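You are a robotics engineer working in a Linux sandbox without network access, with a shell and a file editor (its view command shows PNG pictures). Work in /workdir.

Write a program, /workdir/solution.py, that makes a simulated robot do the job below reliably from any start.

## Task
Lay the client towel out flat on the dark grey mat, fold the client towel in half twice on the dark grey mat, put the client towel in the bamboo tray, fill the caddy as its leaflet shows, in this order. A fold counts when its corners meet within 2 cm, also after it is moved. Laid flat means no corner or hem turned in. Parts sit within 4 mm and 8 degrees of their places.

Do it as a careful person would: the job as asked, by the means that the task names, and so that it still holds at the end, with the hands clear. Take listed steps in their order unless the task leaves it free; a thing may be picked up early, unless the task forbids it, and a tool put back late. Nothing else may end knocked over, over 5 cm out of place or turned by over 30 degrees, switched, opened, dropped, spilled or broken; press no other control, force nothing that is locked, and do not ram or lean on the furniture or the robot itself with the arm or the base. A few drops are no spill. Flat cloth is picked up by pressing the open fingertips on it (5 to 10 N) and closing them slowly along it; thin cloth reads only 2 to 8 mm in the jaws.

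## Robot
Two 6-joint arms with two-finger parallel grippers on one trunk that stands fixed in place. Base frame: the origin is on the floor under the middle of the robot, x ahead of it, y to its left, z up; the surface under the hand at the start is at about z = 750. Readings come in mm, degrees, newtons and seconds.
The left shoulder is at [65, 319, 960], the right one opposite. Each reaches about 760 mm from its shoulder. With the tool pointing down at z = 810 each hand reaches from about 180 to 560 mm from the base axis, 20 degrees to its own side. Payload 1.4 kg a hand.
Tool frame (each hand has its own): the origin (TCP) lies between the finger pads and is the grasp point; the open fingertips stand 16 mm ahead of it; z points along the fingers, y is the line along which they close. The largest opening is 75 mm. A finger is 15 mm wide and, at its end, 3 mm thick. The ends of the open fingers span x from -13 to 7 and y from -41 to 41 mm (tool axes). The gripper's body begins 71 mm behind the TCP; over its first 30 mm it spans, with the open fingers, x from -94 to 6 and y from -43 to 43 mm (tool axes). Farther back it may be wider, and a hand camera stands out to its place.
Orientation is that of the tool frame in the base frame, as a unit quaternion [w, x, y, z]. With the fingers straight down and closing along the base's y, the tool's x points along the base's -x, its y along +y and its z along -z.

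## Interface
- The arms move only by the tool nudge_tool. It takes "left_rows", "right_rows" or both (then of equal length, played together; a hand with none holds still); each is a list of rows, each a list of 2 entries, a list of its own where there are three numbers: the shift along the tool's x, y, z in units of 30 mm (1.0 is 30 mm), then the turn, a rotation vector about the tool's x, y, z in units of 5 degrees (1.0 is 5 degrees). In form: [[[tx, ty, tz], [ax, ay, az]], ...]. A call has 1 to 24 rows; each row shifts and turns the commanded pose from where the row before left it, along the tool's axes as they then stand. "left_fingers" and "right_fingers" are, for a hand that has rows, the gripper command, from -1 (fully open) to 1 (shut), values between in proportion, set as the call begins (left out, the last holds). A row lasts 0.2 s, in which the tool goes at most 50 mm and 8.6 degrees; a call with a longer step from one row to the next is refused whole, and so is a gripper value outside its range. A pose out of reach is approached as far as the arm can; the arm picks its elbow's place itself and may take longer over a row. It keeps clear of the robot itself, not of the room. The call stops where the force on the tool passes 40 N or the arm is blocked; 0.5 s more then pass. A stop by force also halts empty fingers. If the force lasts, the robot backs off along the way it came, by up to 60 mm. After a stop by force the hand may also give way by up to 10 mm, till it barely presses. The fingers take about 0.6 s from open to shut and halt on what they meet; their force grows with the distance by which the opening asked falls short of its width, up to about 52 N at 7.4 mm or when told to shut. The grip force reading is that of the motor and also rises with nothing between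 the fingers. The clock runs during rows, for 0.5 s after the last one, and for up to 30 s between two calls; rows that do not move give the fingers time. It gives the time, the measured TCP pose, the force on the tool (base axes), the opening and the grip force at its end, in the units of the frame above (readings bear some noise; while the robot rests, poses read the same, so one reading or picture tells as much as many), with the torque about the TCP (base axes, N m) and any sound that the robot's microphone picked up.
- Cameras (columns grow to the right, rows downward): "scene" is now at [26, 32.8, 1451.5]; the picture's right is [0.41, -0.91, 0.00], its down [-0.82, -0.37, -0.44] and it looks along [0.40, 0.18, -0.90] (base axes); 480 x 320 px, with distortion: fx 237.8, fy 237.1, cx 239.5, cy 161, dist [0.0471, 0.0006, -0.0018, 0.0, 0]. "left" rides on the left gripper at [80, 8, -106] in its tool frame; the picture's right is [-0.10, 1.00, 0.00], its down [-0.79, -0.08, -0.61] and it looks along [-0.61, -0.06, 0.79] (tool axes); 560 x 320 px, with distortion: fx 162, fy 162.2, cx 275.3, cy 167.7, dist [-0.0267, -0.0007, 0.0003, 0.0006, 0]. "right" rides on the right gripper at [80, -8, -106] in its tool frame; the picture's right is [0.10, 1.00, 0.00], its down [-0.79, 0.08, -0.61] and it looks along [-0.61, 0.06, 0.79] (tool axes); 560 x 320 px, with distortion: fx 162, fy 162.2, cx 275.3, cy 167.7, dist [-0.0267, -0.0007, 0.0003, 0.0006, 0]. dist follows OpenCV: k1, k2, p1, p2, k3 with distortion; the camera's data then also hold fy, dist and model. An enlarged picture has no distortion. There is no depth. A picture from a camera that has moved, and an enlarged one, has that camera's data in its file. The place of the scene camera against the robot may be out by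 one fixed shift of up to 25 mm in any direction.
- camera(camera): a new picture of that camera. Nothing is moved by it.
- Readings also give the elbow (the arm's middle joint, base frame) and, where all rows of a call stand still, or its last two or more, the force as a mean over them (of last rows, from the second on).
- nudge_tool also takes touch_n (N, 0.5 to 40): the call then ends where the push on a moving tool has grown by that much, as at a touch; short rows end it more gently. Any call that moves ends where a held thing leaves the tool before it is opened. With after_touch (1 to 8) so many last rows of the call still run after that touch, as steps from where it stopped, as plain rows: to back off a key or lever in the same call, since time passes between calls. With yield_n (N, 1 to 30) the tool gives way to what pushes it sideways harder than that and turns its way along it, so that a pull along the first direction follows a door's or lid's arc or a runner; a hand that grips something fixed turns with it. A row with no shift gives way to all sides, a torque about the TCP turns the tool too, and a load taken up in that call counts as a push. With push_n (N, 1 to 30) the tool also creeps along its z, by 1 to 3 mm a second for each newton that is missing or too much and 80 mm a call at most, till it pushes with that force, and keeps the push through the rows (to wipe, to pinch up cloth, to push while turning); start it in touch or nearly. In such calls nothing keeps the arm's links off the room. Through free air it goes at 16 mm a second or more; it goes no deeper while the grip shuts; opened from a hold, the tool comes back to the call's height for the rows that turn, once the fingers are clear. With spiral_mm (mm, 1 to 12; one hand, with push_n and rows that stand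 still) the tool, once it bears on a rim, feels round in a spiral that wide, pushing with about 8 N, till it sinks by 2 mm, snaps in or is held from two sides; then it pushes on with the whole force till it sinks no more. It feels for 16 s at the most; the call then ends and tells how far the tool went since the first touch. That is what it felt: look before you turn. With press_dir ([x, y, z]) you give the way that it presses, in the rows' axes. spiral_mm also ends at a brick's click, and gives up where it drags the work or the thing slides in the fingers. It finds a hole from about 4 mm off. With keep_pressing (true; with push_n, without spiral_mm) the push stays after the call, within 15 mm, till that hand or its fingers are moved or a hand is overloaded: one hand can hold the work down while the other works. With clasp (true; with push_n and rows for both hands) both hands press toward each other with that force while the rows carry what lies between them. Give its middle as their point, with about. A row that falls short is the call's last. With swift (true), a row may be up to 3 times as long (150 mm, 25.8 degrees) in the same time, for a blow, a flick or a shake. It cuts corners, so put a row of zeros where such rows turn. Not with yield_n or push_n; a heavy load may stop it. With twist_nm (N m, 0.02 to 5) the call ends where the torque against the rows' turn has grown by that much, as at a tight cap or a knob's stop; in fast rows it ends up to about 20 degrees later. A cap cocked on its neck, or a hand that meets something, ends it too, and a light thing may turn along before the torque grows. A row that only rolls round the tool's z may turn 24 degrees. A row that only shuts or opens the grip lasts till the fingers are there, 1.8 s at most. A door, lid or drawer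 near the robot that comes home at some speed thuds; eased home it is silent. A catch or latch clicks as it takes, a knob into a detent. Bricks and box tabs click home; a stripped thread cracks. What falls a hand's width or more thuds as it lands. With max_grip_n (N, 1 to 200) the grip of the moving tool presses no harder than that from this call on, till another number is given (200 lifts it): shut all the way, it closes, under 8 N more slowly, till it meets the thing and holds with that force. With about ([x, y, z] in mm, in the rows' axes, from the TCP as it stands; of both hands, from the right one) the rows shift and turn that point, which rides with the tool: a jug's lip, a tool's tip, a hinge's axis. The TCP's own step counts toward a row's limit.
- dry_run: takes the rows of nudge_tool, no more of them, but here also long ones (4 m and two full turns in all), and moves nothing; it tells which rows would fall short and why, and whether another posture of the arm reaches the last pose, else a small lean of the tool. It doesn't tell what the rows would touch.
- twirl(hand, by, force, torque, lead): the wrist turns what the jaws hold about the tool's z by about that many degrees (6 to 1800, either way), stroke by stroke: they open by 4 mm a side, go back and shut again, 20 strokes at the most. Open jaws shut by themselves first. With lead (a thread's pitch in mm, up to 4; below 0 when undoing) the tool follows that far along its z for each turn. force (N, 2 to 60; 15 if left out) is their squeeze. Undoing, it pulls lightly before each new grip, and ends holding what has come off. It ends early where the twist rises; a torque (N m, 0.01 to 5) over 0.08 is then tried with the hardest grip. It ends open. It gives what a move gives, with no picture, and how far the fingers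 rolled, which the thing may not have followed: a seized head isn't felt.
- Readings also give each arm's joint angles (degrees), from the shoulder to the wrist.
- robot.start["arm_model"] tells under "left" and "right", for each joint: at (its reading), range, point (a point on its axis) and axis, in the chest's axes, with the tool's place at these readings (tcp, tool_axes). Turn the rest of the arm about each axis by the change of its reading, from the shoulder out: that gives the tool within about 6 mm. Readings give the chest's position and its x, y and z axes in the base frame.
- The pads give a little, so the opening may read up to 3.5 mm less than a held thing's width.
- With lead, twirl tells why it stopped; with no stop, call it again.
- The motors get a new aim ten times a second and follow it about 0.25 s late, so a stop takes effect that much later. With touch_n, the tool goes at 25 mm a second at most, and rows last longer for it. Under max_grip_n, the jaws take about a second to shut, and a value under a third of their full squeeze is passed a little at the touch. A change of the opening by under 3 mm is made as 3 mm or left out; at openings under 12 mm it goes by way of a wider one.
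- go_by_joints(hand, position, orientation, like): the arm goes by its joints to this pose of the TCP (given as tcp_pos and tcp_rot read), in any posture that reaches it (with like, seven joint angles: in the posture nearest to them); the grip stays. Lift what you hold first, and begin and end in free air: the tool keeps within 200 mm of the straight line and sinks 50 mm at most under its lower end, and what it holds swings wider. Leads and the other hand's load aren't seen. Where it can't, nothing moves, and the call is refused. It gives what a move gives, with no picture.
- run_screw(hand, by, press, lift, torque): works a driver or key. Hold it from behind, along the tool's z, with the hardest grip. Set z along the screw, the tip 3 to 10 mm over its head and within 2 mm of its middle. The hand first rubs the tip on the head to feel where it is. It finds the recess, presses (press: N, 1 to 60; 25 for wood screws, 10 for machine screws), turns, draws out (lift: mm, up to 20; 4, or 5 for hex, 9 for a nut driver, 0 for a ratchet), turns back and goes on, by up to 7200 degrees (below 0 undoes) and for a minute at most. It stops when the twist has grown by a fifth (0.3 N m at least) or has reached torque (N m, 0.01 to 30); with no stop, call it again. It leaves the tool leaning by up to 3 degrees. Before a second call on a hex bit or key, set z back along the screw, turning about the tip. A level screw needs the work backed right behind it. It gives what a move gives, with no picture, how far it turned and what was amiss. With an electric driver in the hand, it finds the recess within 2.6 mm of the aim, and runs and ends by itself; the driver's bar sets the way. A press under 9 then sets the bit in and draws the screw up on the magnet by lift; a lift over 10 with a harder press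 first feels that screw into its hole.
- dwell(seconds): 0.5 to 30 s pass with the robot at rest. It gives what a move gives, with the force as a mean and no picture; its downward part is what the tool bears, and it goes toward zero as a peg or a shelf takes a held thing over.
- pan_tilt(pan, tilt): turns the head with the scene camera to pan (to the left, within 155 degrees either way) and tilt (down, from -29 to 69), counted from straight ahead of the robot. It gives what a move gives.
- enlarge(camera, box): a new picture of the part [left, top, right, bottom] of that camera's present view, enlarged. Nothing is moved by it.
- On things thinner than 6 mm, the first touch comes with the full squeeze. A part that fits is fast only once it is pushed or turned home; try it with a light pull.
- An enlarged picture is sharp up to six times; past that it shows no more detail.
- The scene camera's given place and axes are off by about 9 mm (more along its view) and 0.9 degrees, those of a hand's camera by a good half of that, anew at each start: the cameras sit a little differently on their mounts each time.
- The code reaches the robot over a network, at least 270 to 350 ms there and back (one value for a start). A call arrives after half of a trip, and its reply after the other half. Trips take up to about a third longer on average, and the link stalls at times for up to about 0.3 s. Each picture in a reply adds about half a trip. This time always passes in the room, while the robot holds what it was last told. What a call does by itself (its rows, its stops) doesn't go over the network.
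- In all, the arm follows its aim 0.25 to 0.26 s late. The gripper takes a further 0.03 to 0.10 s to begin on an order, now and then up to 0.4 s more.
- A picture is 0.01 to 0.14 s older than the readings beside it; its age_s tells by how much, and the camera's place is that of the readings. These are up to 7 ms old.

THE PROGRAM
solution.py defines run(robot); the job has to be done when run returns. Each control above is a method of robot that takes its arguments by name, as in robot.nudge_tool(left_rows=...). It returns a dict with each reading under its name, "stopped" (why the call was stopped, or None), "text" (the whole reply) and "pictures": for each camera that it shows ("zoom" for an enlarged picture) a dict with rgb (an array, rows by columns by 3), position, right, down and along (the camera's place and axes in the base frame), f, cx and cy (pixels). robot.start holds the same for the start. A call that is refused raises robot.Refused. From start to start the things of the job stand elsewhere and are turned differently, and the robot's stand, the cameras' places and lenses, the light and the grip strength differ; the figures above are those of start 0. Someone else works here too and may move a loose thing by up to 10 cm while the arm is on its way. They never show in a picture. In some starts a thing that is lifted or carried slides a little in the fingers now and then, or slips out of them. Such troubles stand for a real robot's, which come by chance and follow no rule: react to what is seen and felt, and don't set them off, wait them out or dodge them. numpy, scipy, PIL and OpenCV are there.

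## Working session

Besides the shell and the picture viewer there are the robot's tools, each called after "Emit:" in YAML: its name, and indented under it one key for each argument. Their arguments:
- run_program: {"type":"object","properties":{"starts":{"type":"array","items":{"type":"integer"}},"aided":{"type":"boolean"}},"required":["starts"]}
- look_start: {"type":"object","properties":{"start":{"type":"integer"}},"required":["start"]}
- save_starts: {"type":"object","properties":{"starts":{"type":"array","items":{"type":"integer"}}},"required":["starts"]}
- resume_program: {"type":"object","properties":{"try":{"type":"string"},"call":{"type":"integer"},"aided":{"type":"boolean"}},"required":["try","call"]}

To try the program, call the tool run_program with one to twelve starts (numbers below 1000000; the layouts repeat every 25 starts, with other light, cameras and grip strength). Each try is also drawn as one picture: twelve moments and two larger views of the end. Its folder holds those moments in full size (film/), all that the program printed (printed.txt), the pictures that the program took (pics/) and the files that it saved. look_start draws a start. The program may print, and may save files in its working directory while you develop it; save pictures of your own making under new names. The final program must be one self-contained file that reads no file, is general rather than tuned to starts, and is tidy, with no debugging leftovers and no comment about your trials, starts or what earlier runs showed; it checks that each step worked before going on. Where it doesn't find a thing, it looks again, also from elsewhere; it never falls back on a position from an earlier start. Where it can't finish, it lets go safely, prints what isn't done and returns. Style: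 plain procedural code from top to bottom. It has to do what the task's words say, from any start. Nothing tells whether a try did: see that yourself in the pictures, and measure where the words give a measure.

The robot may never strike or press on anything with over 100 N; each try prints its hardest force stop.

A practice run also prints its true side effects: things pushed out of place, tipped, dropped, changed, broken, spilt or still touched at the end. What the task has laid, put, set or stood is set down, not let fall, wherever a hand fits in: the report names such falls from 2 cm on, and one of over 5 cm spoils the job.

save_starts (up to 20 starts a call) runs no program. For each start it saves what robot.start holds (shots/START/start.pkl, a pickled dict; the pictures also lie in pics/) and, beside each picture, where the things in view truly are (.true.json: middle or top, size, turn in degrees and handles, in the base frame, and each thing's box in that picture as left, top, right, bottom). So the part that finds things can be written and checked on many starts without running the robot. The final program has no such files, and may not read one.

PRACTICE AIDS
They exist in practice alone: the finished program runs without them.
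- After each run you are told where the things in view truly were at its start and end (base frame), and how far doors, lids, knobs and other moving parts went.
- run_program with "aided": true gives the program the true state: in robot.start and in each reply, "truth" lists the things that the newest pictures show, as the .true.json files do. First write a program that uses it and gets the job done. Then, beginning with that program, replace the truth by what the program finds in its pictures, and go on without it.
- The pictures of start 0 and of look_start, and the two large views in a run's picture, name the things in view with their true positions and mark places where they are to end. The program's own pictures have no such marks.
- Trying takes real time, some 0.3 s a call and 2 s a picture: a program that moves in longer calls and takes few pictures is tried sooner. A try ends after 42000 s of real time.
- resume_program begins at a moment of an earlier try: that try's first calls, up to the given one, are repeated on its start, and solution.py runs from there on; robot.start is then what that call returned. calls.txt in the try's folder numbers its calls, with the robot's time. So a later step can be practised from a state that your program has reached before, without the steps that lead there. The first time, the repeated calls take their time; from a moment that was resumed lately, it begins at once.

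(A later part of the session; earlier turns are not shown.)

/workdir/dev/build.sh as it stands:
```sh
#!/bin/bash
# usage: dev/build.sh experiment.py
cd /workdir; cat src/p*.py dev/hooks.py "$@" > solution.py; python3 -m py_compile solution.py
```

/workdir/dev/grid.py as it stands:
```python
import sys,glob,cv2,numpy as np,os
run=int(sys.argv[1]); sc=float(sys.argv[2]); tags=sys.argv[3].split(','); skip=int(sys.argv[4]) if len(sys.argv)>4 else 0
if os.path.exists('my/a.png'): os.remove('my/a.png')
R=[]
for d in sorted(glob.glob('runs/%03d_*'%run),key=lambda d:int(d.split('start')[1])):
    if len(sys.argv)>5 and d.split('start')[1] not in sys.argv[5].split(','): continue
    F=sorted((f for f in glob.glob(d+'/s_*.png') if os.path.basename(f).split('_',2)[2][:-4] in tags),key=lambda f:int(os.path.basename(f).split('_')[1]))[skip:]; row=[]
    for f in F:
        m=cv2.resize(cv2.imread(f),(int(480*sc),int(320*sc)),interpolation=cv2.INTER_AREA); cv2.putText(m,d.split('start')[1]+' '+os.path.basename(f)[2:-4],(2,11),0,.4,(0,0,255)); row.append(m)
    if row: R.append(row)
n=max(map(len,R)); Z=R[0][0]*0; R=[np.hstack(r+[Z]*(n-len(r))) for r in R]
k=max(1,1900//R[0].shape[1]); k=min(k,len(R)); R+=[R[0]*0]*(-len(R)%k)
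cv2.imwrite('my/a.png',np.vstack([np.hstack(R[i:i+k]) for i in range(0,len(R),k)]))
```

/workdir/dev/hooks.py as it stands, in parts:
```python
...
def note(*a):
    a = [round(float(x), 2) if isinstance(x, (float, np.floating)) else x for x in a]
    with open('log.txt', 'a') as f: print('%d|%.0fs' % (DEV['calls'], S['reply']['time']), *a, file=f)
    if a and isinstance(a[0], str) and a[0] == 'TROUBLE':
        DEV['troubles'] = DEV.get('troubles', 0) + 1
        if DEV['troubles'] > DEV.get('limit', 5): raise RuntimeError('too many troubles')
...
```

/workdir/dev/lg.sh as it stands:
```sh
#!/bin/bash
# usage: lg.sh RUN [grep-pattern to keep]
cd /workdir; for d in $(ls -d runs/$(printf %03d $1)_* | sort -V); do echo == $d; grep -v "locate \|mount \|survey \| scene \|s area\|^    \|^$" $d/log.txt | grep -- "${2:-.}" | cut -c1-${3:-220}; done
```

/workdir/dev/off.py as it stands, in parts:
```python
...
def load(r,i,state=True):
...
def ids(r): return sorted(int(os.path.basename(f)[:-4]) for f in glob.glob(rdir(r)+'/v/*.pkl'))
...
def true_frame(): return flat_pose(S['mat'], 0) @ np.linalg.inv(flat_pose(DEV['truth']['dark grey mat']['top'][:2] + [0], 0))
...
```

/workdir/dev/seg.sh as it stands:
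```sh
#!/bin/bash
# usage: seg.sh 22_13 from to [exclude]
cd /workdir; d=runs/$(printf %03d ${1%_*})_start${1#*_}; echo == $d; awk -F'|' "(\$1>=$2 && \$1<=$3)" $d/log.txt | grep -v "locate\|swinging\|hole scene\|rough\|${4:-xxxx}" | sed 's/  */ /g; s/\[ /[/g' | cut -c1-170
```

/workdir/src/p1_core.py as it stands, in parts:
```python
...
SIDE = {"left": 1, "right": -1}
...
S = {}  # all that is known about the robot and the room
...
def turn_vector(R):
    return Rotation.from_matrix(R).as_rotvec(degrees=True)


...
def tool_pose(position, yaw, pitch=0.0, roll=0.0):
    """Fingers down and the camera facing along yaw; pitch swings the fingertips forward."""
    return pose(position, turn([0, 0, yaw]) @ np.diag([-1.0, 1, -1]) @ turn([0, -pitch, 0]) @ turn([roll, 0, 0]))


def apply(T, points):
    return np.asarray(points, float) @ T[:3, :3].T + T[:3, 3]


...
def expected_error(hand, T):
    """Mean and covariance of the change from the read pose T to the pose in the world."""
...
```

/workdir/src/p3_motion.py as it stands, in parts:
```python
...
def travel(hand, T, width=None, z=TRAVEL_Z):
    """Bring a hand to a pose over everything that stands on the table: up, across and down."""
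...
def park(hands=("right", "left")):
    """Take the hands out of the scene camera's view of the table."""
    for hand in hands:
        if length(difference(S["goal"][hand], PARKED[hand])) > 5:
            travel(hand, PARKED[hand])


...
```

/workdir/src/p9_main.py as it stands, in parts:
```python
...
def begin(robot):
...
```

View /workdir/my/a.png

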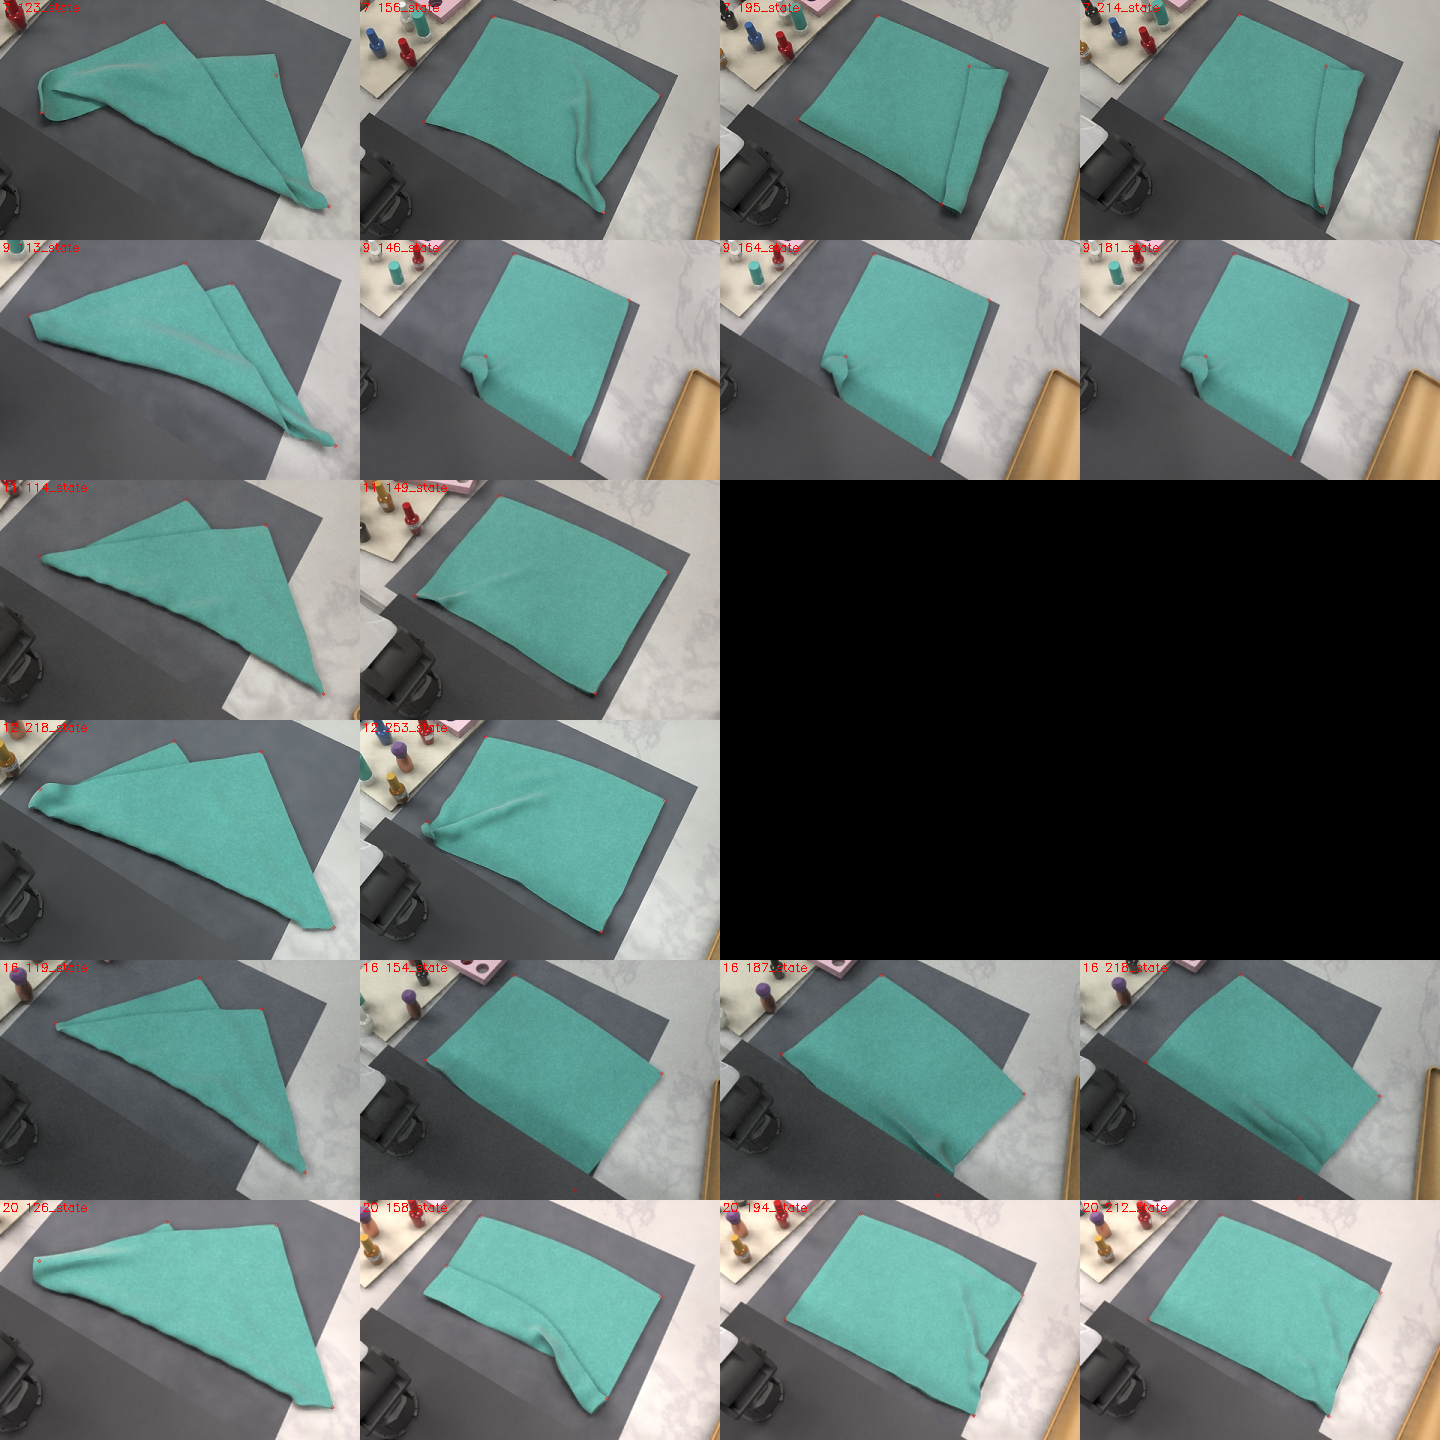

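```bash
cd /workdir && python3 dev/grid.py 24 0.75 sheet 1; dev/lg.sh 24 " lay \|TOWEL sheet\| F \[" 330
```

```text
== runs/024_start7
108|227s lay [437.2 185.7 274.8  60.8] [582.5 174.5 446.4  94.5] {'left': array([35.2, 11. ,  0.2]), 'right': array([107.4,  -1.5,   4.8])} {'left': array([94.5, -0.8, 10. ]), 'right': array([94.5,  0. ,  0. ])}
111|236s TOWEL sheet [[582, -67, 1011], [573, 263, 862], [580, 377, 1001], [541, 87, 808]] open 0.21 top 1043.0 sides [330. 114. 292. 160.]
112|236s F [-4.9, -2.8, -3.7] [1.2, 0.4, 1.3] 3.5 4.0
140|299s lay [350.9 113.6 333.7  69.7] [605. 206. 350.  90.] {'left': array([19.8, -0. , -0. ]), 'right': array([89.8, -0. ,  0. ])} {'left': array([105.,   0.,   0.]), 'right': array([65.,  0.,  0.])}
143|309s TOWEL sheet [[579, 12, 1060], [601, 382, 1062], [617, 358, 803], [615, -9, 878]] open 0.17 top 1099.0 sides [371.  28. 367.  42.]
144|309s F [-5.8, -5.4, -2.0] [1.1, 4.5, 1.2] 2.8 5.5
177|382s lay [479.8 217.3 345.8  90.5] [605. 206. 350.  90.] {'left': array([56., -0., -0.]), 'right': array([-83.3,  -1.8,  14.9])} {'left': array([105.,   0.,   0.]), 'right': array([155. , -22.7,  10.6])}
181|395s TOWEL sheet [[645, 151, 830], [634, 380, 811], [595, 386, 1065], [588, 48, 1067]] open 0.13 top 1076.0 sides [229.  40. 338. 118.]
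182|395s F [-7.7, -4.4, -3.0] [-5.5, -2.7, -2.5] 4.2 4.0
== runs/024_start9
97|213s lay [420.9 103.9 286.6  55.9] [582.5  93.5 446.4  94.5] {'left': array([14.5, 10.9, -1.8]), 'right': array([63.1,  0. ,  0. ])} {'left': array([94.5,  0. ,  0. ]), 'right': array([94.5,  0. ,  0. ])}
100|222s TOWEL sheet [[585, -140, 1024], [567, 153, 820], [571, 348, 1007], [550, 60, 819]] open 0.19 top 1043.0 sides [294. 195. 289. 203.]
101|222s F [3.8, -1.0, 1.8] [6.6, 2.3, 2.0] 4.2 5.2
129|289s lay [349.7 242.1 264.9 143. ] [650.  69. 268.  90.] {'left': array([-83.,  -0.,   0.]), 'right': array([ 8.9, 34.6,  5.4])} {'left': array([-65.,   0.,   0.]), 'right': array([-65.,   0.,   0.])}
132|300s TOWEL sheet [[647, -32, 790], [652, -64, 1166], [646, 215, 1157], [622, 243, 852]] open 0.1 top 1189.0 sides [ 32. 279.  37. 276.]
133|300s F [-4.6, 1.1, -3.3] [-1.9, -0.6, -0.3] 3.8 2.4
== runs/024_start11
98|214s lay [404.5 176.  336.6  55. ] [582.5 182.5 446.4  94.5] {'left': array([10.9,  9. ,  0.4]), 'right': array([48.1,  0. , -0. ])} {'left': array([94.5,  0. ,  0. ]), 'right': array([94.5,  0. ,  0. ])}
101|223s TOWEL sheet [[581, -58, 1017], [559, 268, 802], [563, 429, 1011], [560, 118, 795]] open 0.21 top 1035.0 sides [327. 161. 311. 178.]
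102|223s F [0.6, 0.1, 0.4] [-6.2, -4.0, -2.5] 4.0 5.5
133|292s lay [375.  270.6 363.9 131.2] [605.  268.5 366.9  90. ] {'left': array([113.1,   0. ,   0. ]), 'right': array([ 5.9, 39.8,  4.1])} {'left': array([135.,   0.,   0.]), 'right': array([-55. ,  -5.7,   8.2])}
136|302s TOWEL sheet [[618, 72, 790], [605, 463, 812], [586, 462, 1077], [616, 88, 1067]] open 0.13 top 1082.0 sides [392.  19. 375.  16.]
137|302s F [-6.7, -4.1, -4.1] [0.2, 0.5, 1.4] 3.5 3.0
== runs/024_start12
201|477s lay [427.7 172.4 315.2  61.9] [582.5 182.5 446.4  94.5] {'left': array([-36.6,   5. ,   0.2]), 'right': array([44.5, -0. ,  0. ])} {'left': array([-85.5,   0. ,   0. ]), 'right': array([94.5,  0. ,  0. ])}
204|485s TOWEL sheet [[589, -62, 1012], [583, 271, 830], [570, 398, 1000], [585, 119, 810]] open 0.2 top 1023.0 sides [332. 128. 280. 180.]
205|485s F [-6.7, -3.1, -3.4] [-6.7, -2.3, -3.3] 3.9 3.6
236|557s lay [355.9 295.4 356.2 135.7] [605.  225.6 359.2  90. ] {'left': array([-41.2,  -0. ,  -0. ]), 'right': array([ 8.1, 44.6,  6.3])} {'left': array([-45.,   0.,   0.]), 'right': array([-55. ,  -5.7,   8.2])}
239|566s TOWEL sheet [[615, 62, 789], [628, 438, 884], [593, 405, 1065], [614, 45, 1064]] open 0.17 top 1100.0 sides [376.  48. 361.  17.]
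240|566s F [-5.0, -2.1, -2.9] [-6.4, -1.9, -2.2] 5.7 2.4
== runs/024_start16
104|228s lay [382.4 196.1 335.7  44. ] [582.5 182.5 446.4  94.5] {'left': array([10. ,  9. ,  0.4]), 'right': array([46.6, -0. , -0. ])} {'left': array([94.5, -0.4,  5. ]), 'right': array([94.5,  0. ,  0. ])}
107|237s TOWEL sheet [[581, -42, 1029], [568, 256, 786], [566, 407, 1014], [641, 135, 808]] open 0.25 top 1043.0 sides [299. 151. 283. 187.]
108|237s F [3.5, 0.1, 1.7] [-6.8, -2.9, -2.0] 2.1 3.4
137|304s lay [392.1 263.8 352.1 125.8] [605.  217.6 355.1  90. ] {'left': array([-66.7,   0. ,  -0. ]), 'right': array([-9.2, 39.5, -6.4])} {'left': array([-45.,   0.,   0.]), 'right': array([-55. ,  -5.7,   8.2])}
140|313s TOWEL sheet [[595, 25, 814], [610, 400, 826], [589, 398, 1063], [615, 53, 1059]] open 0.13 top 1091.0 sides [376.  21. 346.  35.]
141|313s F [-1.3, -1.9, 0.8] [1.4, 2.2, 1.1] 2.8 3.2
170|382s lay [219.2 214.9 369.2  87. ] [605.  226.1 372.2  90. ] {'left': array([-52.1,   0. ,  -0. ]), 'right': array([ 50.1, -12.8, -15.3])} {'left': array([-45.,   0.,   0.]), 'right': array([65.,  0.,  0.])}
173|391s TOWEL sheet [[551, 17, 845], [575, 377, 820], [574, 409, 1058], [536, 40, 994]] open 0.17 top 1074.0 sides [360.  32. 371.  27.]
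174|391s F [-5.9, -1.3, -2.6] [-6.0, -4.1, -3.2] 3.2 4.1
== runs/024_start20
109|229s lay [444.7 161.6 308.5  69.1] [582.5 177.5 446.4  94.5] {'left': array([-38.7,  10. ,   0.3]), 'right': array([112.2,  -0. ,  -0. ])} {'left': array([-85.5,   0. ,   0. ]), 'right': array([94.5,  0. ,  0. ])}
112|237s TOWEL sheet [[588, -57, 1022], [580, 270, 833], [564, 406, 1002], [610, 111, 795]] open 0.23 top 1032.0 sides [327. 138. 299. 170.]
113|237s F [0.2, -1.0, 1.6] [-1.1, 0.8, -0.2] 4.9 4.3
142|308s lay [374.2 283.6 367.1 135. ] [605.  219.1 370.1  90. ] {'left': array([86.4,  0. , -0. ]), 'right': array([12.7, 39. ,  8.7])} {'left': array([115.,   0.,   0.]), 'right': array([-55. ,  -8.6,  12.3])}
145|318s TOWEL sheet [[574, 32, 810], [620, 417, 855], [631, 394, 1008], [631, 28, 1070]] open 0.22 top 1072.0 sides [388.  25. 366.  57.]
146|318s F [-7.8, -2.2, -4.5] [-7.8, -3.3, -3.8] 2.2 2.7
176|389s lay [450.1 235.9 354.7  92.2] [605.  212.9 357.8  90. ] {'left': array([55., -0., -0.]), 'right': array([-67.5,  -3.9,   9.2])} {'left': array([105.,   0.,   0.]), 'right': array([175. , -19.9,   1.7])}
180|402s TOWEL sheet [[595, 48, 1067], [597, 399, 1069], [621, 395, 804], [598, 12, 823]] open 0.15 top 1073.0 sides [351.  24. 384.  36.]
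181|402s F [0.4, -2.3, 1.3] [-6.9, -1.1, -3.2] 3.8 5.1
```

View /workdir/my/a.png

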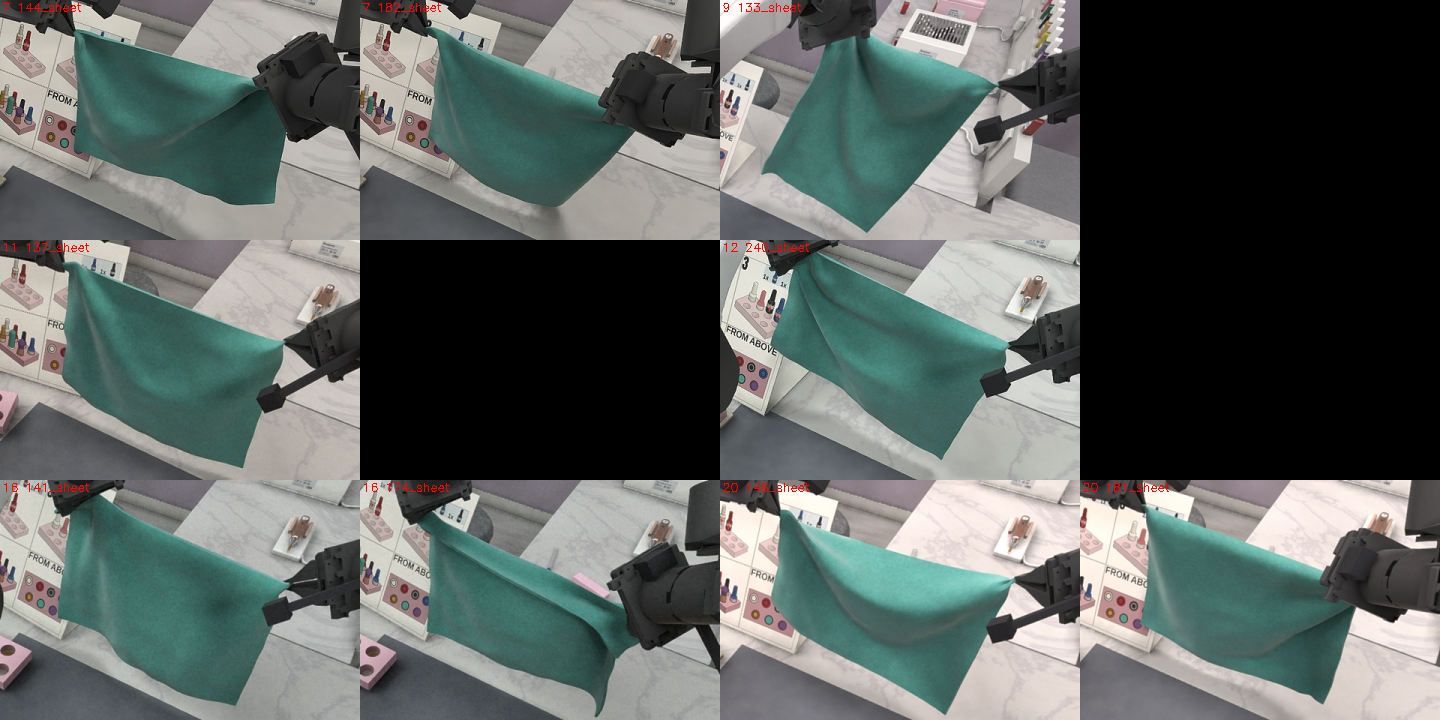

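```bash
cd /workdir && dev/seg.sh 24_9 147 156; dev/seg.sh 24_12 262 270; dev/seg.sh 24_16 141 155;  dev/seg.sh 24_16 198 206; sed -n 148,156p runs/024_start9/calls.txt | cut -c1-200; ls runs/024_start9; grep -h "survey\| scene " runs/024_*/log.txt | cut -c1-200
```

```text
== runs/024_start9
147|332s CHECKPOINT u2 wall 796
147|332s FLAT? [202. -66.6 582.3 -57.3 563. 237.6 235.8 197.2] [380.4 295.6 329.7 265.9] [True, True, True, False] 25.48 -3.95
147|332s hems [(2.94, array([202., -67.]), array([582., -57.])), (2.78, array([237., 198.]), array([561., 239.])), (2.75, array([582., -57.]), array([561., 239.]))]
154|345s pinch right [219.4 -48.1 765. ] [54.6 -11.6 -16.3] shut [-3.3 -7.6 33. ] w 0.0
154|345s TROUBLE the right hand has no hold on the towel
== runs/024_start12
269|635s pinch left [230.7 404.8 765.9] [-63.8 -2.2 4.5] shut [1.6 0.3 27.8] w 0.0
269|635s TROUBLE the left hand has no hold on the towel
269|635s another exception occurred:
== runs/024_start16
141|313s F [-1.3, -1.9, 0.8] [1.4, 2.2, 1.1] 2.8 3.2
154|341s TOWEL state [[453, -13, 753], [510, 380, 753], [224, 416, 753], [166, 41, 763]] open 0.99 top 765.0 sides [397. 289. 379. 292.]
154|341s SEEN 1.01 [([203, 31], 104), ([452, -11], 100), ([512, 380], 102), ([223, 417], 88)]
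155|344s CHECKPOINT u2 wall 722
155|344s FLAT? [203.4 31.4 452.7 -10.5 511.6 380.3 223.4 416.7] [252.8 395.1 290.4 385.8] [True, True, True, True] 14.21 30.49
155|344s hems [(2.93, array([203., 31.]), array([223., 417.])), (2.92, array([452., -11.]), array([512., 380.])), (2.74, array([223., 417.]), array([512., 380.]))]
== runs/024_start16
205|462s pinch left [235.3 397. 766. ] [-57.1 0. 0. ] shut [1.5 1.7 23.6] w 0.0
205|462s TROUBLE the left hand has no hold on the towel
148 336.4 s nudge_tool
149 336.7 s camera
150 338.1 s nudge_tool
151 339.3 s nudge_tool
152 340.9 s nudge_tool
153 341.9 s nudge_tool
154 344.9 s nudge_tool
155 346.3 s nudge_tool
156 348.1 s nudge_tool
calls.txt
cp_u0.pkl
cp_u1.pkl
cp_u2.pkl
cp_u3.pkl
cp_u4.pkl
film
film.png
log.txt
pics
printed.txt
s_076_state.png
s_090_tail.png
s_101_sheet.png
s_113_state.png
s_133_sheet.png
s_146_state.png
s_164_state.png
s_181_state.png
solution.py
v
6|11s survey [387. 286.  -1.] [390. -59. -12.] [482.5 617.5 108. ] [56.7 89.9 66.9]
9|11s scene [-19.5   0.9   3.   -0.   -0.7  -0.4  -0.3   3.7   0.4  -8.2  -6.   -1.4] {'mat': 204, 'caddy': 430, 'tray': 97}
45|72s    in hole scene base coat 0.1
45|72s    in hole scene cherry polish 0.03
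45|72s    in hole scene top coat 0.04
45|72s    in hole scene nail prep 0.02
45|72s    in hole scene brush 0.03
45|72s    in hole scene hand cream 0.02
45|72s    in hole scene oil 0.02
6|11s survey [390. 247.  -1.] [ 384. -104.    0.] [477.5 570.  -92. ] [57.7 88.1 74.3]
9|11s scene [-10.1   7.6   6.   -0.   -0.   -0.8   3.8   4.9  -2.1  -6.8   3.5  -1.9] {'mat': 141, 'caddy': 458, 'tray': 75}
44|70s    in hole scene base coat 0.16
44|70s    in hole scene cherry polish 0.03
44|70s    in hole scene top coat 0.03
44|70s    in hole scene nail prep 0.03
44|70s    in hole scene brush 0.02
44|70s    in hole scene hand cream 0.04
44|70s    in hole scene oil 0.04
75|153s    in hole scene base coat 0.15
75|153s    in hole scene cherry polish 0.03
75|153s    in hole scene top coat 0.03
75|153s    in hole scene nail prep 0.03
75|153s    in hole scene brush 0.02
75|153s    in hole scene hand cream 0.04
75|153s    in hole scene oil 0.04
106|235s    in hole scene base coat 0.15
106|235s    in hole scene cherry polish 0.03
106|235s    in hole scene top coat 0.03
106|235s    in hole scene nail prep 0.03
106|235s    in hole scene brush 0.03
106|235s    in hole scene hand cream 0.04
106|235s    in hole scene oil 0.03
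137|316s    in hole scene base coat 0.16
137|316s    in hole scene cherry polish 0.03
137|316s    in hole scene top coat 0.03
137|316s    in hole scene nail prep 0.03
137|316s    in hole scene brush 0.02
137|316s    in hole scene hand cream 0.04
137|316s    in hole scene oil 0.03
6|12s survey [399. 256.  -1.] [387. -26.  12.] [495.  512.5  88. ] [38.1 83.7 74.4]
9|12s scene [  4.4  23.2 -12.   -0.6  -0.1  -0.6   0.8  -1.2   0.4   0.4  15.2  -0.6] {'mat': 137, 'caddy': 489, 'tray': 70}
44|72s    in hole scene base coat 0.03
44|72s    in hole scene cherry polish 0.03
44|72s    in hole scene top coat 0.03
44|72s    in hole scene nail prep 0.03
44|72s    in hole scene brush 0.02
44|72s    in hole scene hand cream 0.03
44|72s    in hole scene oil 0.02
6|11s survey [378. 235.   1.] [ 354. -161.   -3.] [472.5 597.5 -96. ] [67.2 85.5 41.3]
9|11s scene [ 4.7  0.1 -4.5  0.3  0.3 -0.1 -5.  -7.2  1.1 -1.5  7.5 -1.5] {'mat': 237, 'caddy': 416, 'tray': 61}
43|70s    in hole scene base coat 0.11
43|70s    in hole scene cherry polish 0.02
43|70s    in hole scene top coat 0.03
43|70s    in hole scene nail prep 0.02
43|70s    in hole scene brush 0.02
43|70s    in hole scene hand cream 0.04
43|70s    in hole scene oil 0.02
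6|11s survey [366. 232.   1.] [ 345. -107.    6.] [467.5 560.  -96. ] [51.3 92.5 75.2]
9|11s scene [ -7.7 -15.3   9.8   0.9   0.    0.6  -0.1  11.9  -0.1  -4.6   0.1   0.2] {'mat': 135, 'caddy': 436, 'tray': 86}
44|72s    in hole scene base coat 0.12
44|72s    in hole scene cherry polish 0.03
44|72s    in hole scene top coat 0.03
44|72s    in hole scene nail prep 0.03
44|72s    in hole scene brush 0.03
44|72s    in hole scene hand cream 0.05
44|72s    in hole scene oil 0.03
6|12s survey [393. 151.   0.] [ 348. -113.   -3.] [505.  497.5 -96. ] [45.7 87.  65.8]
9|12s scene [ 2.5 11.1 -9.3 -0.3 -0.  -0.1 -4.8 -3.4  1.7 -0.9  9.1 -1.3] {'mat': 163, 'caddy': 410, 'tray': 114}
42|68s    in hole scene base coat 0.19
42|68s    in hole scene cherry polish 0.03
42|68s    in hole scene top coat 0.02
42|68s    in hole scene nail prep 0.04
42|68s    in hole scene brush 0.02
42|68s    in hole scene hand cream 0.04
42|68s    in hole scene oil 0.04
```

```bash
cd /workdir && cat dev/off.py; cat src/p6_sight.py
```

```text
import pickle,glob,sys,os,time
for f in sorted(glob.glob('/workdir/src/p*.py')): exec(compile(open(f).read(),f,'exec'))
np.set_printoptions(precision=1, suppress=True, linewidth=200)
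VERB=[True]
def note(*a):
    if VERB[0]: print(*a)
def init_off(start):
    S.clear(); S.update(reply=start,sightings={h:[] for h in SIDE},error_fit={},white={},scene_fix=np.eye(4))
    S['given_mount']={h:np.linalg.inv(read_pose(h))@given_pose(start['pictures'][h]) for h in SIDE}; S['mount']=dict(S['given_mount'])
def show(view,names=('mat','caddy','tray'),pts=None,txt=''):
    m=np.ascontiguousarray(view['rgb'][...,::-1])
    for n in names:
        P,N,z=RIMS[n]
        for u in project(view,apply(flat_pose(S[n],z),P)):
            if abs(u).max()<2000 and 0<=u[0]<m.shape[1]-1 and 0<=u[1]<m.shape[0]-1: m[int(u[1]+.5),int(u[0]+.5)]=(0,0,255)
        for u in find_edges(view,view['pose'],n,S[n],8)[1]: m[int(u[1]+.5),int(u[0]+.5)]=(0,255,0)
    if pts is not None:
        for u in pts: cv2.circle(m,(int(u[0]),int(u[1])),3,(255,0,255))
    cv2.putText(m,txt,(3,12),0,.45,(0,0,255))
    return m
def sheet(ims,cols=3,out='/workdir/my/a.png'):
    h=max(i.shape[0] for i in ims); w=max(i.shape[1] for i in ims)
    M=np.zeros(((len(ims)+cols-1)//cols*h,cols*w,3),np.uint8)
    for k,i in enumerate(ims):
        r,c=divmod(k,cols); M[r*h:r*h+i.shape[0],c*w:c*w+i.shape[1]]=i if i.ndim==3 else i[...,None]
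    cv2.imwrite(out,M)
def classes(view):
    m=np.zeros(view['rgb'].shape,np.uint8)
    for n,c in dict(mat=(120,60,60),table=(200,200,200),caddy=(255,0,255),tray=(0,160,255),towel=(160,200,0)).items(): m[has_colour(view['image'],n)]=c
    return m
if os.path.exists('/workdir/my/a.png'): os.remove('/workdir/my/a.png')
DEV=dict(truth={},calls=0)
np.set_printoptions(legacy='1.25')
def record(*a): pass
def keep(*a): pass
def save(*a): pass
def tw(*a): pass
def rdir(r):
    a,b=r.split('_'); return '/workdir/runs/%03d_start%s'%(int(a),b)
def load(r,i,state=True):
    d=pickle.load(open(rdir(r)+'/v/%d.pkl'%int(i),'rb'))
    if state:
        S.clear(); S.update(d['S'],error_fit={})
        for h in SIDE:
            if S['sightings'][h]:
                seen=S['sightings'][h]
                K=np.block([[wa@error_covariance(a,b)@wb.T for b,wb,_ in seen] for a,wa,_ in seen])
                S['error_fit'][h]=np.linalg.inv(K+np.eye(len(K))),np.concatenate([v for _,_,v in seen])
    S['reply']=d['S']['reply']; DEV['truth']=d['truth']
    return prepare(d['view']['camera'],d['view'])
def ids(r): return sorted(int(os.path.basename(f)[:-4]) for f in glob.glob(rdir(r)+'/v/*.pkl'))
def bgr(v): return np.ascontiguousarray(v['rgb'][...,::-1])
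def true_frame(): return flat_pose(S['mat'], 0) @ np.linalg.inv(flat_pose(DEV['truth']['dark grey mat']['top'][:2] + [0], 0))
def true_corners(): return apply(true_frame(), DEV['truth']['client towel']['own_corners'])
TN={'base coat':'base coat bottle','cherry polish':'cherry polish bottle','top coat':'top coat bottle','nail prep':'nail prep bottle','brush':'nail dusting brush','hand cream':'hand cream tube','oil':'small oil bottle'}
def true_mid(n): return apply(true_frame(),DEV['truth'][TN.get(n,n)]['centre'])
def draw(m,v,n,T,c=(0,255,0),k=1):
    for u in project(v,apply(T,silhouette(n,apply(np.linalg.inv(T),v['pose'][:3,3]))[0][::2]))*k+(k-1)/2:
        if 0<=u[0]<m.shape[1]-1 and 0<=u[1]<m.shape[0]-1: m[int(u[1]+.5),int(u[0]+.5)]=c
def tp(*a): pass
def save_part(*a): pass
def true_miss(): return ''

# ---------------------------------------------------------------- finding the caddy's parts

PARTS = {  # in the leaflet's order: shape, colour of the lower and of the upper piece, hole
    "base coat": ("bottle", "white", "white", 0),
    "cherry polish": ("bottle", "red", "red", 1),
    "top coat": ("bottle", "black", "black", 2),
    "nail prep": ("bottle", "blue", "blue", 3),
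    "brush": ("brush", "copper", "purple", 6),
    "hand cream": ("tube", "white", "towel", 5),
    "oil": ("bottle", "amber", "amber", 4),
}
PROFILES = {  # heights and radii; the upper piece begins at the fifth
    "bottle": np.array([[0, 0, 2, 36, 42, 43, 77.5, 78, 78], [0, 12.8, 14.5, 14.5, 9, 9.5, 7.9, 7.4, 0]]),
    "tube": np.array([[0, 0, 1.5, 21, 22, 24, 83, 85, 85], [0, 13.2, 14.5, 14.5, 14, 14, 12.6, 11, 0]]),
    "brush": np.array([[0, 0, 2, 25, 46, 63, 67, 76, 76], [0, 12.8, 14.4, 14.5, 10.7, 15.2, 15.2, 9, 0]]),
}


def surface_of(shape):
    """A fine mesh of a part's surface and its normals. A part's origin is the middle of its foot, z is its axis."""
    way = np.r_[0, np.cumsum(length(np.diff(PROFILES[shape]).T))]
    h, r = (np.interp(np.arange(0, way[-1], 1.1), way, values)[:, None, None] for values in PROFILES[shape])
    ring = at_height(direction(np.arange(0, 360, 6)).T, 0)
    return r * ring + h * UP, unit(np.gradient(h, axis=0) * ring - np.gradient(r, axis=0) * UP)


SURFACES = {shape: surface_of(shape) for shape in PROFILES}


def height_of(name):
    return PROFILES[PARTS[name][0]][0, -1]


def middle_of(name):
    return apply(S["parts"][name], UP * height_of(name) / 2)


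def beyond_edge(name, size, xy):
    """How far places lie outside of a flat thing, negative inside."""
    return (abs(apply(np.linalg.inv(flat_pose(S[name], 0)), at_height(xy, 0))[..., :2]) - np.divide(size, 2)).max(-1)


def ground_under(xy):
    if beyond_edge("caddy", CADDY_SIZE, xy) < 0:
        return CADDY_Z
    return BOARD_Z if beyond_edge("board", BOARD_SIZE, xy) < 7 else TABLE_Z


def resting_pose(name, xy, tilt=0.0, yaw=0.0, ground=None):
    """A part with its middle over xy and its foot on the ground, tilted towards the heading yaw."""
    R = turn([0, 0, yaw]) @ turn([0, tilt, 0])
    z = (ground_under(xy) if ground is None else ground) + 14.5 * np.sin(np.radians(tilt))
    return pose(at_height(xy[:2] - R[:2, 2] * height_of(name) / 2, z), R)


def silhouette(name, eye):
    """Points round a part's outline as seen from an eye, and their normals, all in the part's frame."""
    shape = PARTS[name][0]
    points, normals = SURFACES[shape]
    sight = unit(points - eye)
    facing = np.sum(normals * sight, -1)
    found = np.zeros(facing.shape, bool)
    for axis, step in ((0, 1), (0, -1), (1, 1), (1, -1)):
        beside = np.roll(facing, step, axis)
        found |= (facing * beside < 0) & (abs(facing) < abs(beside))
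    found[[0, -1]] = False
    points, normals, sight = points[found], unit(normals - facing[..., None] * sight)[found], sight[found]
    ray = points[:, None] + np.arange(-40, 41, 4)[:, None] * sight[:, None]
    depth = np.interp(ray[..., 2], *PROFILES[shape][:, 1:-1], left=0, right=0) - length(ray[..., :2])
    free = (np.minimum(depth, np.minimum(ray[..., 2], height_of(name) - ray[..., 2])) < 0.4).all(1)
    return points[free], normals[free]


def part_cues(view, name, slack, shaded=False):
    """Maps of a picture: where the part's two colours show, and where edges run near by, for eight directions."""
    shade = np.log(cv2.GaussianBlur(view["bare"], (0, 0), 0.9) + 0.1)
    dx, dy = (cv2.Sobel(shade, -1, *order) / 8 for order in ((1, 0), (0, 1)))
    xx, xy, yy = ((a * b).sum(-1) for a, b in ((dx, dx), (dx, dy), (dy, dy)))
    kernel = cv2.getStructuringElement(cv2.MORPH_ELLIPSE, (2 * max(1, round(slack)) + 1,) * 2)
    edges = []
    for c, s in direction(np.arange(8) * 22.5).T:
        across = c * c * xx + 2 * c * s * xy + s * s * yy
        beside = np.minimum(*(np.roll(across, (round(k * s), round(k * c)), (0, 1)) for k in (4, -4)))
        higher = np.maximum(*(np.roll(across, (round(k * s), round(k * c)), (0, 1)) for k in (2, -2))) > across
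        edges.append(cv2.dilate((~higher * across / (xx + yy + beside + 0.005 ** 2)).astype(np.float32) ** 3, kernel))
    colours = ["grey" if shaded and colour == "white" else colour for colour in PARTS[name][1:3]]
    return [has_colour(view["image"], colour).astype(np.float32) for colour in colours], np.array(edges)


def pixels_per_mm(view, point):
    return view["f"] / max(20, (point - view["pose"][:3, 3]) @ view["pose"][:3, 2])


def match_part(view, cues, name, T, shifts, above=-1):
    """How well a part above some height, at the pose T moved by each of the shifts, explains a picture (0 to 1)."""
    def pick(image, points, *layer):
        pixels = (project(view, apply(T, points)) + 0.5 + moves).astype(int)
        inside = np.clip(pixels, 0, np.array(image.shape[:-3:-1]) - 1)
        return image[(*layer, inside[..., 1], inside[..., 0])] * (inside == pixels).all(-1)

    colours, edges = cues
    middle = apply(T, UP * height_of(name) / 2)
    moves = (project(view, middle + shifts) - project(view, middle))[:, None]
    points, normals = silhouette(name, apply(np.linalg.inv(T), view["pose"][:3, 3]))
    points, normals = points[points[:, 2] > above][::3], normals[points[:, 2] > above][::3]
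    if len(points) < 10:
        return np.zeros(len(shifts))
    angles = heading((project(view, apply(T, points + normals)) - project(view, apply(T, points))).T)
    outline = pick(edges, points, np.round(angles / 22.5).astype(int) % 8).mean(1)
    high = points[:, 2] > PROFILES[PARTS[name][0]][0, 4]
    lower, upper = (pick(colour, (points - 4 * normals)[piece]).sum(1) / max(piece.sum(), 1)
                    for colour, piece in zip(colours, (~high, high)))
    outside = pick(colours[1], points + 5 * normals).mean(1) * (name != "base coat")
    sideways = length(np.cross(T[:3, 2], unit(middle - view["pose"][:3, 3]))) if S["held"] is None else 1
    return outline * np.minimum(upper + 0.2, 1) * np.minimum(lower + 0.6, 1) * (1 - 0.6 * outside) * min(sideways + 0.45, 1)


def fit_part(view, name, T):
    """Refine the pose of a part that rests on the ground. Gives the score and the pose."""
    middle = apply(T, UP * height_of(name) / 2)
    tilt, yaw, scale = np.degrees(np.arccos(min(1, T[2, 2]))), heading(T[:3, 2]), pixels_per_mm(view, middle)
    sight = middle - view["pose"][:3, 3]
    for ground in (CADDY_Z, BOARD_Z, TABLE_Z)[int(tilt < 85):]:
        place = middle + sight / sight[2] * (resting_pose(name, middle, tilt, yaw, ground)[2, 3] - T[2, 3])
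        if ground_under(place) == ground:
            break
    middle = place

    def setting(change):
        return view["pose"], {name: resting_pose(name, middle[:2] + change[:2], tilt + change[2], yaw + change[3], ground)}

    doubts = [5, 5, 1e-3, 1e-3] if tilt < 10 else [5, 5, 1 if tilt > 85 else 12, 8]
    change = fit_edges([view], setting, np.diag(doubts) ** 2, [max(3, round(mm * scale)) for mm in (3.5, 2.5, 1.5, 1)])[0]
    T = setting(change)[1][name]
    return match_part(view, part_cues(view, name, 0.6 * scale), name, T, np.zeros((1, 3)))[0] * likelihood(tilt), T


def likelihood(tilt):
    return 1.0 if tilt < 10 else 0.88 if tilt > 85 else 0.78


def search_part(view, name, places):
    """Try a part standing, leaning and lying at each of the places, which are 3 mm apart. Gives scores and poses."""
    scale = pixels_per_mm(view, at_height(places.mean(0), 775))
    cues = part_cues(view, name, 1.8 * scale)
    near = sample(cv2.GaussianBlur(cues[0][1], (0, 0), 14 * scale), project(view, at_height(places, 780)))
    places, found = places[near > 0.03], [(0.0, None)]
    blocks = places // (0.08 * view["f"] / scale + 10)
    for block in np.unique(blocks, axis=0):
        group = places[np.all(blocks == block, 1)]
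        shifts = at_height(group - group.mean(0), 0)
        for tilt, yaws in ((0, [0]), (55, range(0, 360, 15)), (90, range(0, 360, 10))):
            tries = []
            for yaw in yaws:
                T = resting_pose(name, group.mean(0), tilt, yaw, TABLE_Z + 4)
                scores = match_part(view, cues, name, T, shifts) * likelihood(tilt)
                tries.append((scores.max(), shifted(T, shifts[np.argmax(scores)])))
            found.append(best_of(tries))
    found.sort(key=lambda match: -match[0])
    return [fit_part(view, name, T) for score, T in found[:5] if score > max(0.2, 0.75 * found[0][0])]


def best_of(matches):
    return max(matches, key=lambda match: match[0], default=(0.0, None))


def grid(low, high, spacing):
    return np.stack(np.meshgrid(*(np.arange(a, b, spacing, float) for a, b in zip(low, high))), -1).reshape(-1, 2)


def part_points(name, T, margin=0.0):
    points, normals = (values[::6, ::5].reshape(-1, 3) for values in SURFACES[PARTS[name][0]])
    return apply(T, points + margin * normals)


def hole_pose(name):
    return pose(apply(flat_pose(S["caddy"], HOLE_Z), at_height(HOLES[PARTS[name][3]], 0)))


def sits_in_hole(view, name):
    """Whether a part's top shows over its hole."""
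    T = hole_pose(name)
    cues = part_cues(view, name, 0.8 * pixels_per_mm(view, T[:3, 3]), shaded=view["camera"] != "scene")
    score = match_part(view, cues, name, T, at_height(grid((-7, -7), (8, 8), 1), 0), above=height_of(name) - 28).max()
    note("   in hole", view["camera"], name, score)  # dev
    return score > 0.3


def find_parts():
    """Find the caddy and all its parts with the scene camera; doubtful matches get a closer look."""
    park()
    view, y = look("scene"), S["mat"][1]
    find_again(view, "caddy")
    S["board"] = search_flat(view, "board", range(-60, 61, 2), 3, 6)[0]
    close = zoom(view, [box_around("caddy", 10) + z * UP for z in (0, 70)])
    S["parts"] = {name: hole_pose(name) for name in PARTS if sits_in_hole(close, name)}
    S["placed"] = set(S["parts"])
    if len(S["placed"]) == len(PARTS):
        return
    areas = [grid((x, y + left), (x + 225, y + left + 250), 3) for x in (170, 385) for left in (-130, 110, 350)]
    tiles = [zoom(view, [at_height(places, z) for z in (TABLE_Z - 30, TABLE_Z + 110)]) for places in areas]
    for name in [name for name in reversed(PARTS) if name not in S["placed"]]:
        matches = [(score, T) for tile, places in zip(tiles, areas) for score, T in search_part(tile, name, places)
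                   if clearance(part_points(name, T), obstacles(["towel", "board"])) > -5]
        matches.sort(key=lambda match: -match[0])
        matches = [match for match in matches[:6] if match[0] > (0.7 if name == "base coat" else 0.85) * matches[0][0]]
        note("   rough", name, [(round(s, 2), T[:2, 3].round()) for s, T in matches])  # dev
        if any(length(T[:3, 3] - matches[0][1][:3, 3]) > 5 for _, T in matches):
            matches = [fit_part(zoom(view, part_points(name, T)), name, T) for _, T in matches]
            note("   close", [round(s, 2) for s, T in matches])  # dev
        score, T = best_of(matches)
        if score > 0.33:
            S["parts"][name] = T
            tp("found", name, T, score)  # dev


def sight_part(name, T):
    """Look for a part near the pose T with the left hand's camera."""
    view = look("left")
    locate_hand([view])
    view = zoom(view, part_points(name, T, 22))
    middle = apply(T, UP * height_of(name) / 2)[:2]
    score, T = best_of([fit_part(view, name, T)] + search_part(view, name, grid(middle - 24, middle + 25, 3)))
    tp("sighted", name, T, score); save_part("sight", view, name, T)  # dev
    return T if score > (0.48 if name == "base coat" else 0.36) else None
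```

```bash
cd /workdir && cat > dev/e9.py <<'E'
exec(open('/workdir/dev/off.py').read())
done=set()
for d in sorted(glob.glob('runs/02[0-4]_*'))[::-1]:
    r=d[5:8].lstrip('0')+'_'+d.split('start')[1]
    if r.split('_')[1] in done or not os.path.exists(d+'/v'): continue
    done.add(r.split('_')[1])
    v=load(r,ids(r)[-1])
    out=[]
    for h in SIDE:
        seen=S['sightings'][h]
        if not seen: continue
        inv,val=S['error_fit'][h]
        k=np.hstack([there[1].T@w.T for there,w,_ in seen])
        p=k@inv@val
        out.append(seen[0][0][1][:3,:3]@p[:3])
    print(r, 'true',apply(true_frame(),[60,300,0])[:2]-[60,300],apply(true_frame(),[60,-300,0])[:2]-[60,-300], *out, expected_error('left',tool_pose([250,400,766],-45))[0], expected_error('right',tool_pose([250,30,766],45))[0])
E
python3 dev/e9.py; python3 -c "
import pickle
d=pickle.load(open('runs/024_start9/v/149.pkl','rb'))
print(d['truth'].keys()); print(d['truth']['client towel']); print(d['S']['reply']['text'])"
```

```text
24_9 true [13.  1.] [13.  1.] [ 4.6  4.8 -4.9] [19.1 -1.2 10.8] [15.3  4.5  1.9  0.9 -2.6  2.3] [13.  -7.   1.8 -1.6  1.5 -2.4]
24_7 true [-14.8 -23.6] [ -4.4 -23.5] [-13.9 -22.2  -2.1] [ -6.7 -21.7   4.2] [-14.5 -19.2   1.2  -0.4  -0.2  -1.1] [ -9.1 -20.7  -0.3  -1.3  -2.9  -1.7]
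24_20 true [ -2.8 -20.6] [  7.6 -20.5] [ -6.2 -20.4  -2. ] [ -0.7 -19.2  -4. ] [ -5.3 -15.    2.2   1.9  -1.    3.2] [  0.1 -12.4  -2.4   2.1  -0.4   5.6]
24_16 true [19.9 11.6] [ 9.4 11.7] [10.9 13.3  0.5] [ 6.9 12.  -1.7] [23.7  7.5  0.2 -3.  -3.2  0.2] [18.4  8.6  0.5 -1.  -1.8  1. ]
24_12 true [10.9  2.6] [0.4 2.7] [20.2  0.5 -2.4] [ 6.5 -1.2  1. ] [14.2 -4.6  1.9 -0.3  1.6 -3. ] [ 5.4 -1.9  0.   0.2  1.7 -2.5]
24_11 true [ 7.  -8.4] [-3.4 -8.3] [ 9.1 -6.7 -3.1] [ -3.1 -10.6  -1.8] [ 10.2 -15.7  -0.2  -2.6  -0.9  -1.2] [  2.9 -13.7  -2.1   0.4   0.7  -0.5]
22_8 true [ 3.2 -4.6] [13.6 -4.5] [12.8 -3.9 -6.4] [ 1.3 -5.8  1.9 -0.9  2.   3.1] [0. 0. 0. 0. 0. 0.]
22_2 true [-26.  16.] [-26.  16.] [-42.2  15.8  -3.7] [-28.5  20.4   2.9   0.5  -4.7   2.2] [0. 0. 0. 0. 0. 0.]
22_13 true [-5. 13.] [-5. 13.] [-22.7  10.3  -6.4] [-6.3 18.8  3.8  1.9 -4.   0.4] [0. 0. 0. 0. 0. 0.]
dict_keys(['client towel', 'dark grey mat', 'bamboo tray', 'manicure caddy', 'base coat bottle', 'cherry polish bottle', 'top coat bottle', 'nail prep bottle', 'small oil bottle', 'hand cream tube', 'nail dusting brush', 'caddy board', 'caddy leaflet'])
{'name': 'client towel', 'centre': [370.0, 77.0, 754.0], 'corners': [[181.0, -67.0, 761.0], [570.0, -59.0, 753.0], [548.0, 237.0, 753.0], [222.0, 196.0, 754.0]], 'top_z': 782.0, 'own_corners': [[570.0, -59.0, 753.0], [181.0, -67.0, 761.0], [267.0, 160.0, 758.0], [548.0, 237.0, 753.0]], 'lies_open': 0.92}
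time: 336.4
left_tcp_pos: [52.0, 609.6, 978.9]
left_tcp_rot: [-0.014, -0.689, 0.725, -0.012]
left_ft_force: [-0.8, -3.6, -1.7]
left_moment: [0.02, -0.02, -0.03]
left_width: 50.0
left_grasp_force: 0.0
left_joint angles: [-90.8, 20.0, 0.0, 81.6, 80.4, 90.2, -3.7]
left_elbow: [57.9, 410.0, 1207.9]
right_tcp_pos: [207.9, -45.2, 852.4]
right_tcp_rot: [-0.132, -0.477, 0.866, -0.075]
right_ft_force: [-0.3, -0.7, 1.0]
right_moment: [-0.03, 0.0, 0.03]
right_width: 74.9
right_grasp_force: 0.1
right_joint angles: [59.4, 36.9, 0.0, 90.9, 69.7, 89.6, 1.7]
right_elbow: [150.9, -145.9, 1171.0]
right joints allow a turn about the tool's z of: [120.0, -30.0]
chest position: [-0.1, 0.0, 960.0]
chest axes: [[1.0, 0.0, 0.0], [0.0, 1.0, 0.0], [0.0, 0.0, 1.0]]
head pan, tilt: [31.9, 56.0]
```

```bash
cd /workdir && cat > dev/x7.py <<'E'

def dry(hand, poses):
    A = S['aim'][hand]; rows = []
    for B in poses:
        D = np.linalg.inv(A) @ B; A = B
        rows.append([(D[:3, 3] / 30).tolist(), (turn_vector(D[:3, :3]) / 5).tolist()])
    try: return S['robot'].dry_run(**{hand + '_rows': rows})['text']
    except Exception as e: return 'REF ' + str(e)
def run(robot):
    begin(robot); park()
    for hand, y, yaws in (('right', -45, ((54, -20), (54, 0), (0, 0), (90, 0), (135, 0), (-45, 0))), ('left', 400, ((-60, 0), (0, 0), (90, 0), (-90, 0), (135, 0), (0, -20))), ('left', 300, ((-45, 0), (90, 0), (-90, 0)))):
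        travel(hand, tool_pose([330, y, 900], 0))
        for yaw, pitch in yaws:
            t = dry(hand, [tool_pose([330, y, 900], yaw, pitch)] + [tool_pose([x, y, 766], yaw, pitch) for x in range(300, 180, -6)])
            note(hand, y, yaw, pitch, t[:330].replace('\n', ' / '))
        park()
E
dev/build.sh dev/x7.py
```

```text
(no output)
```

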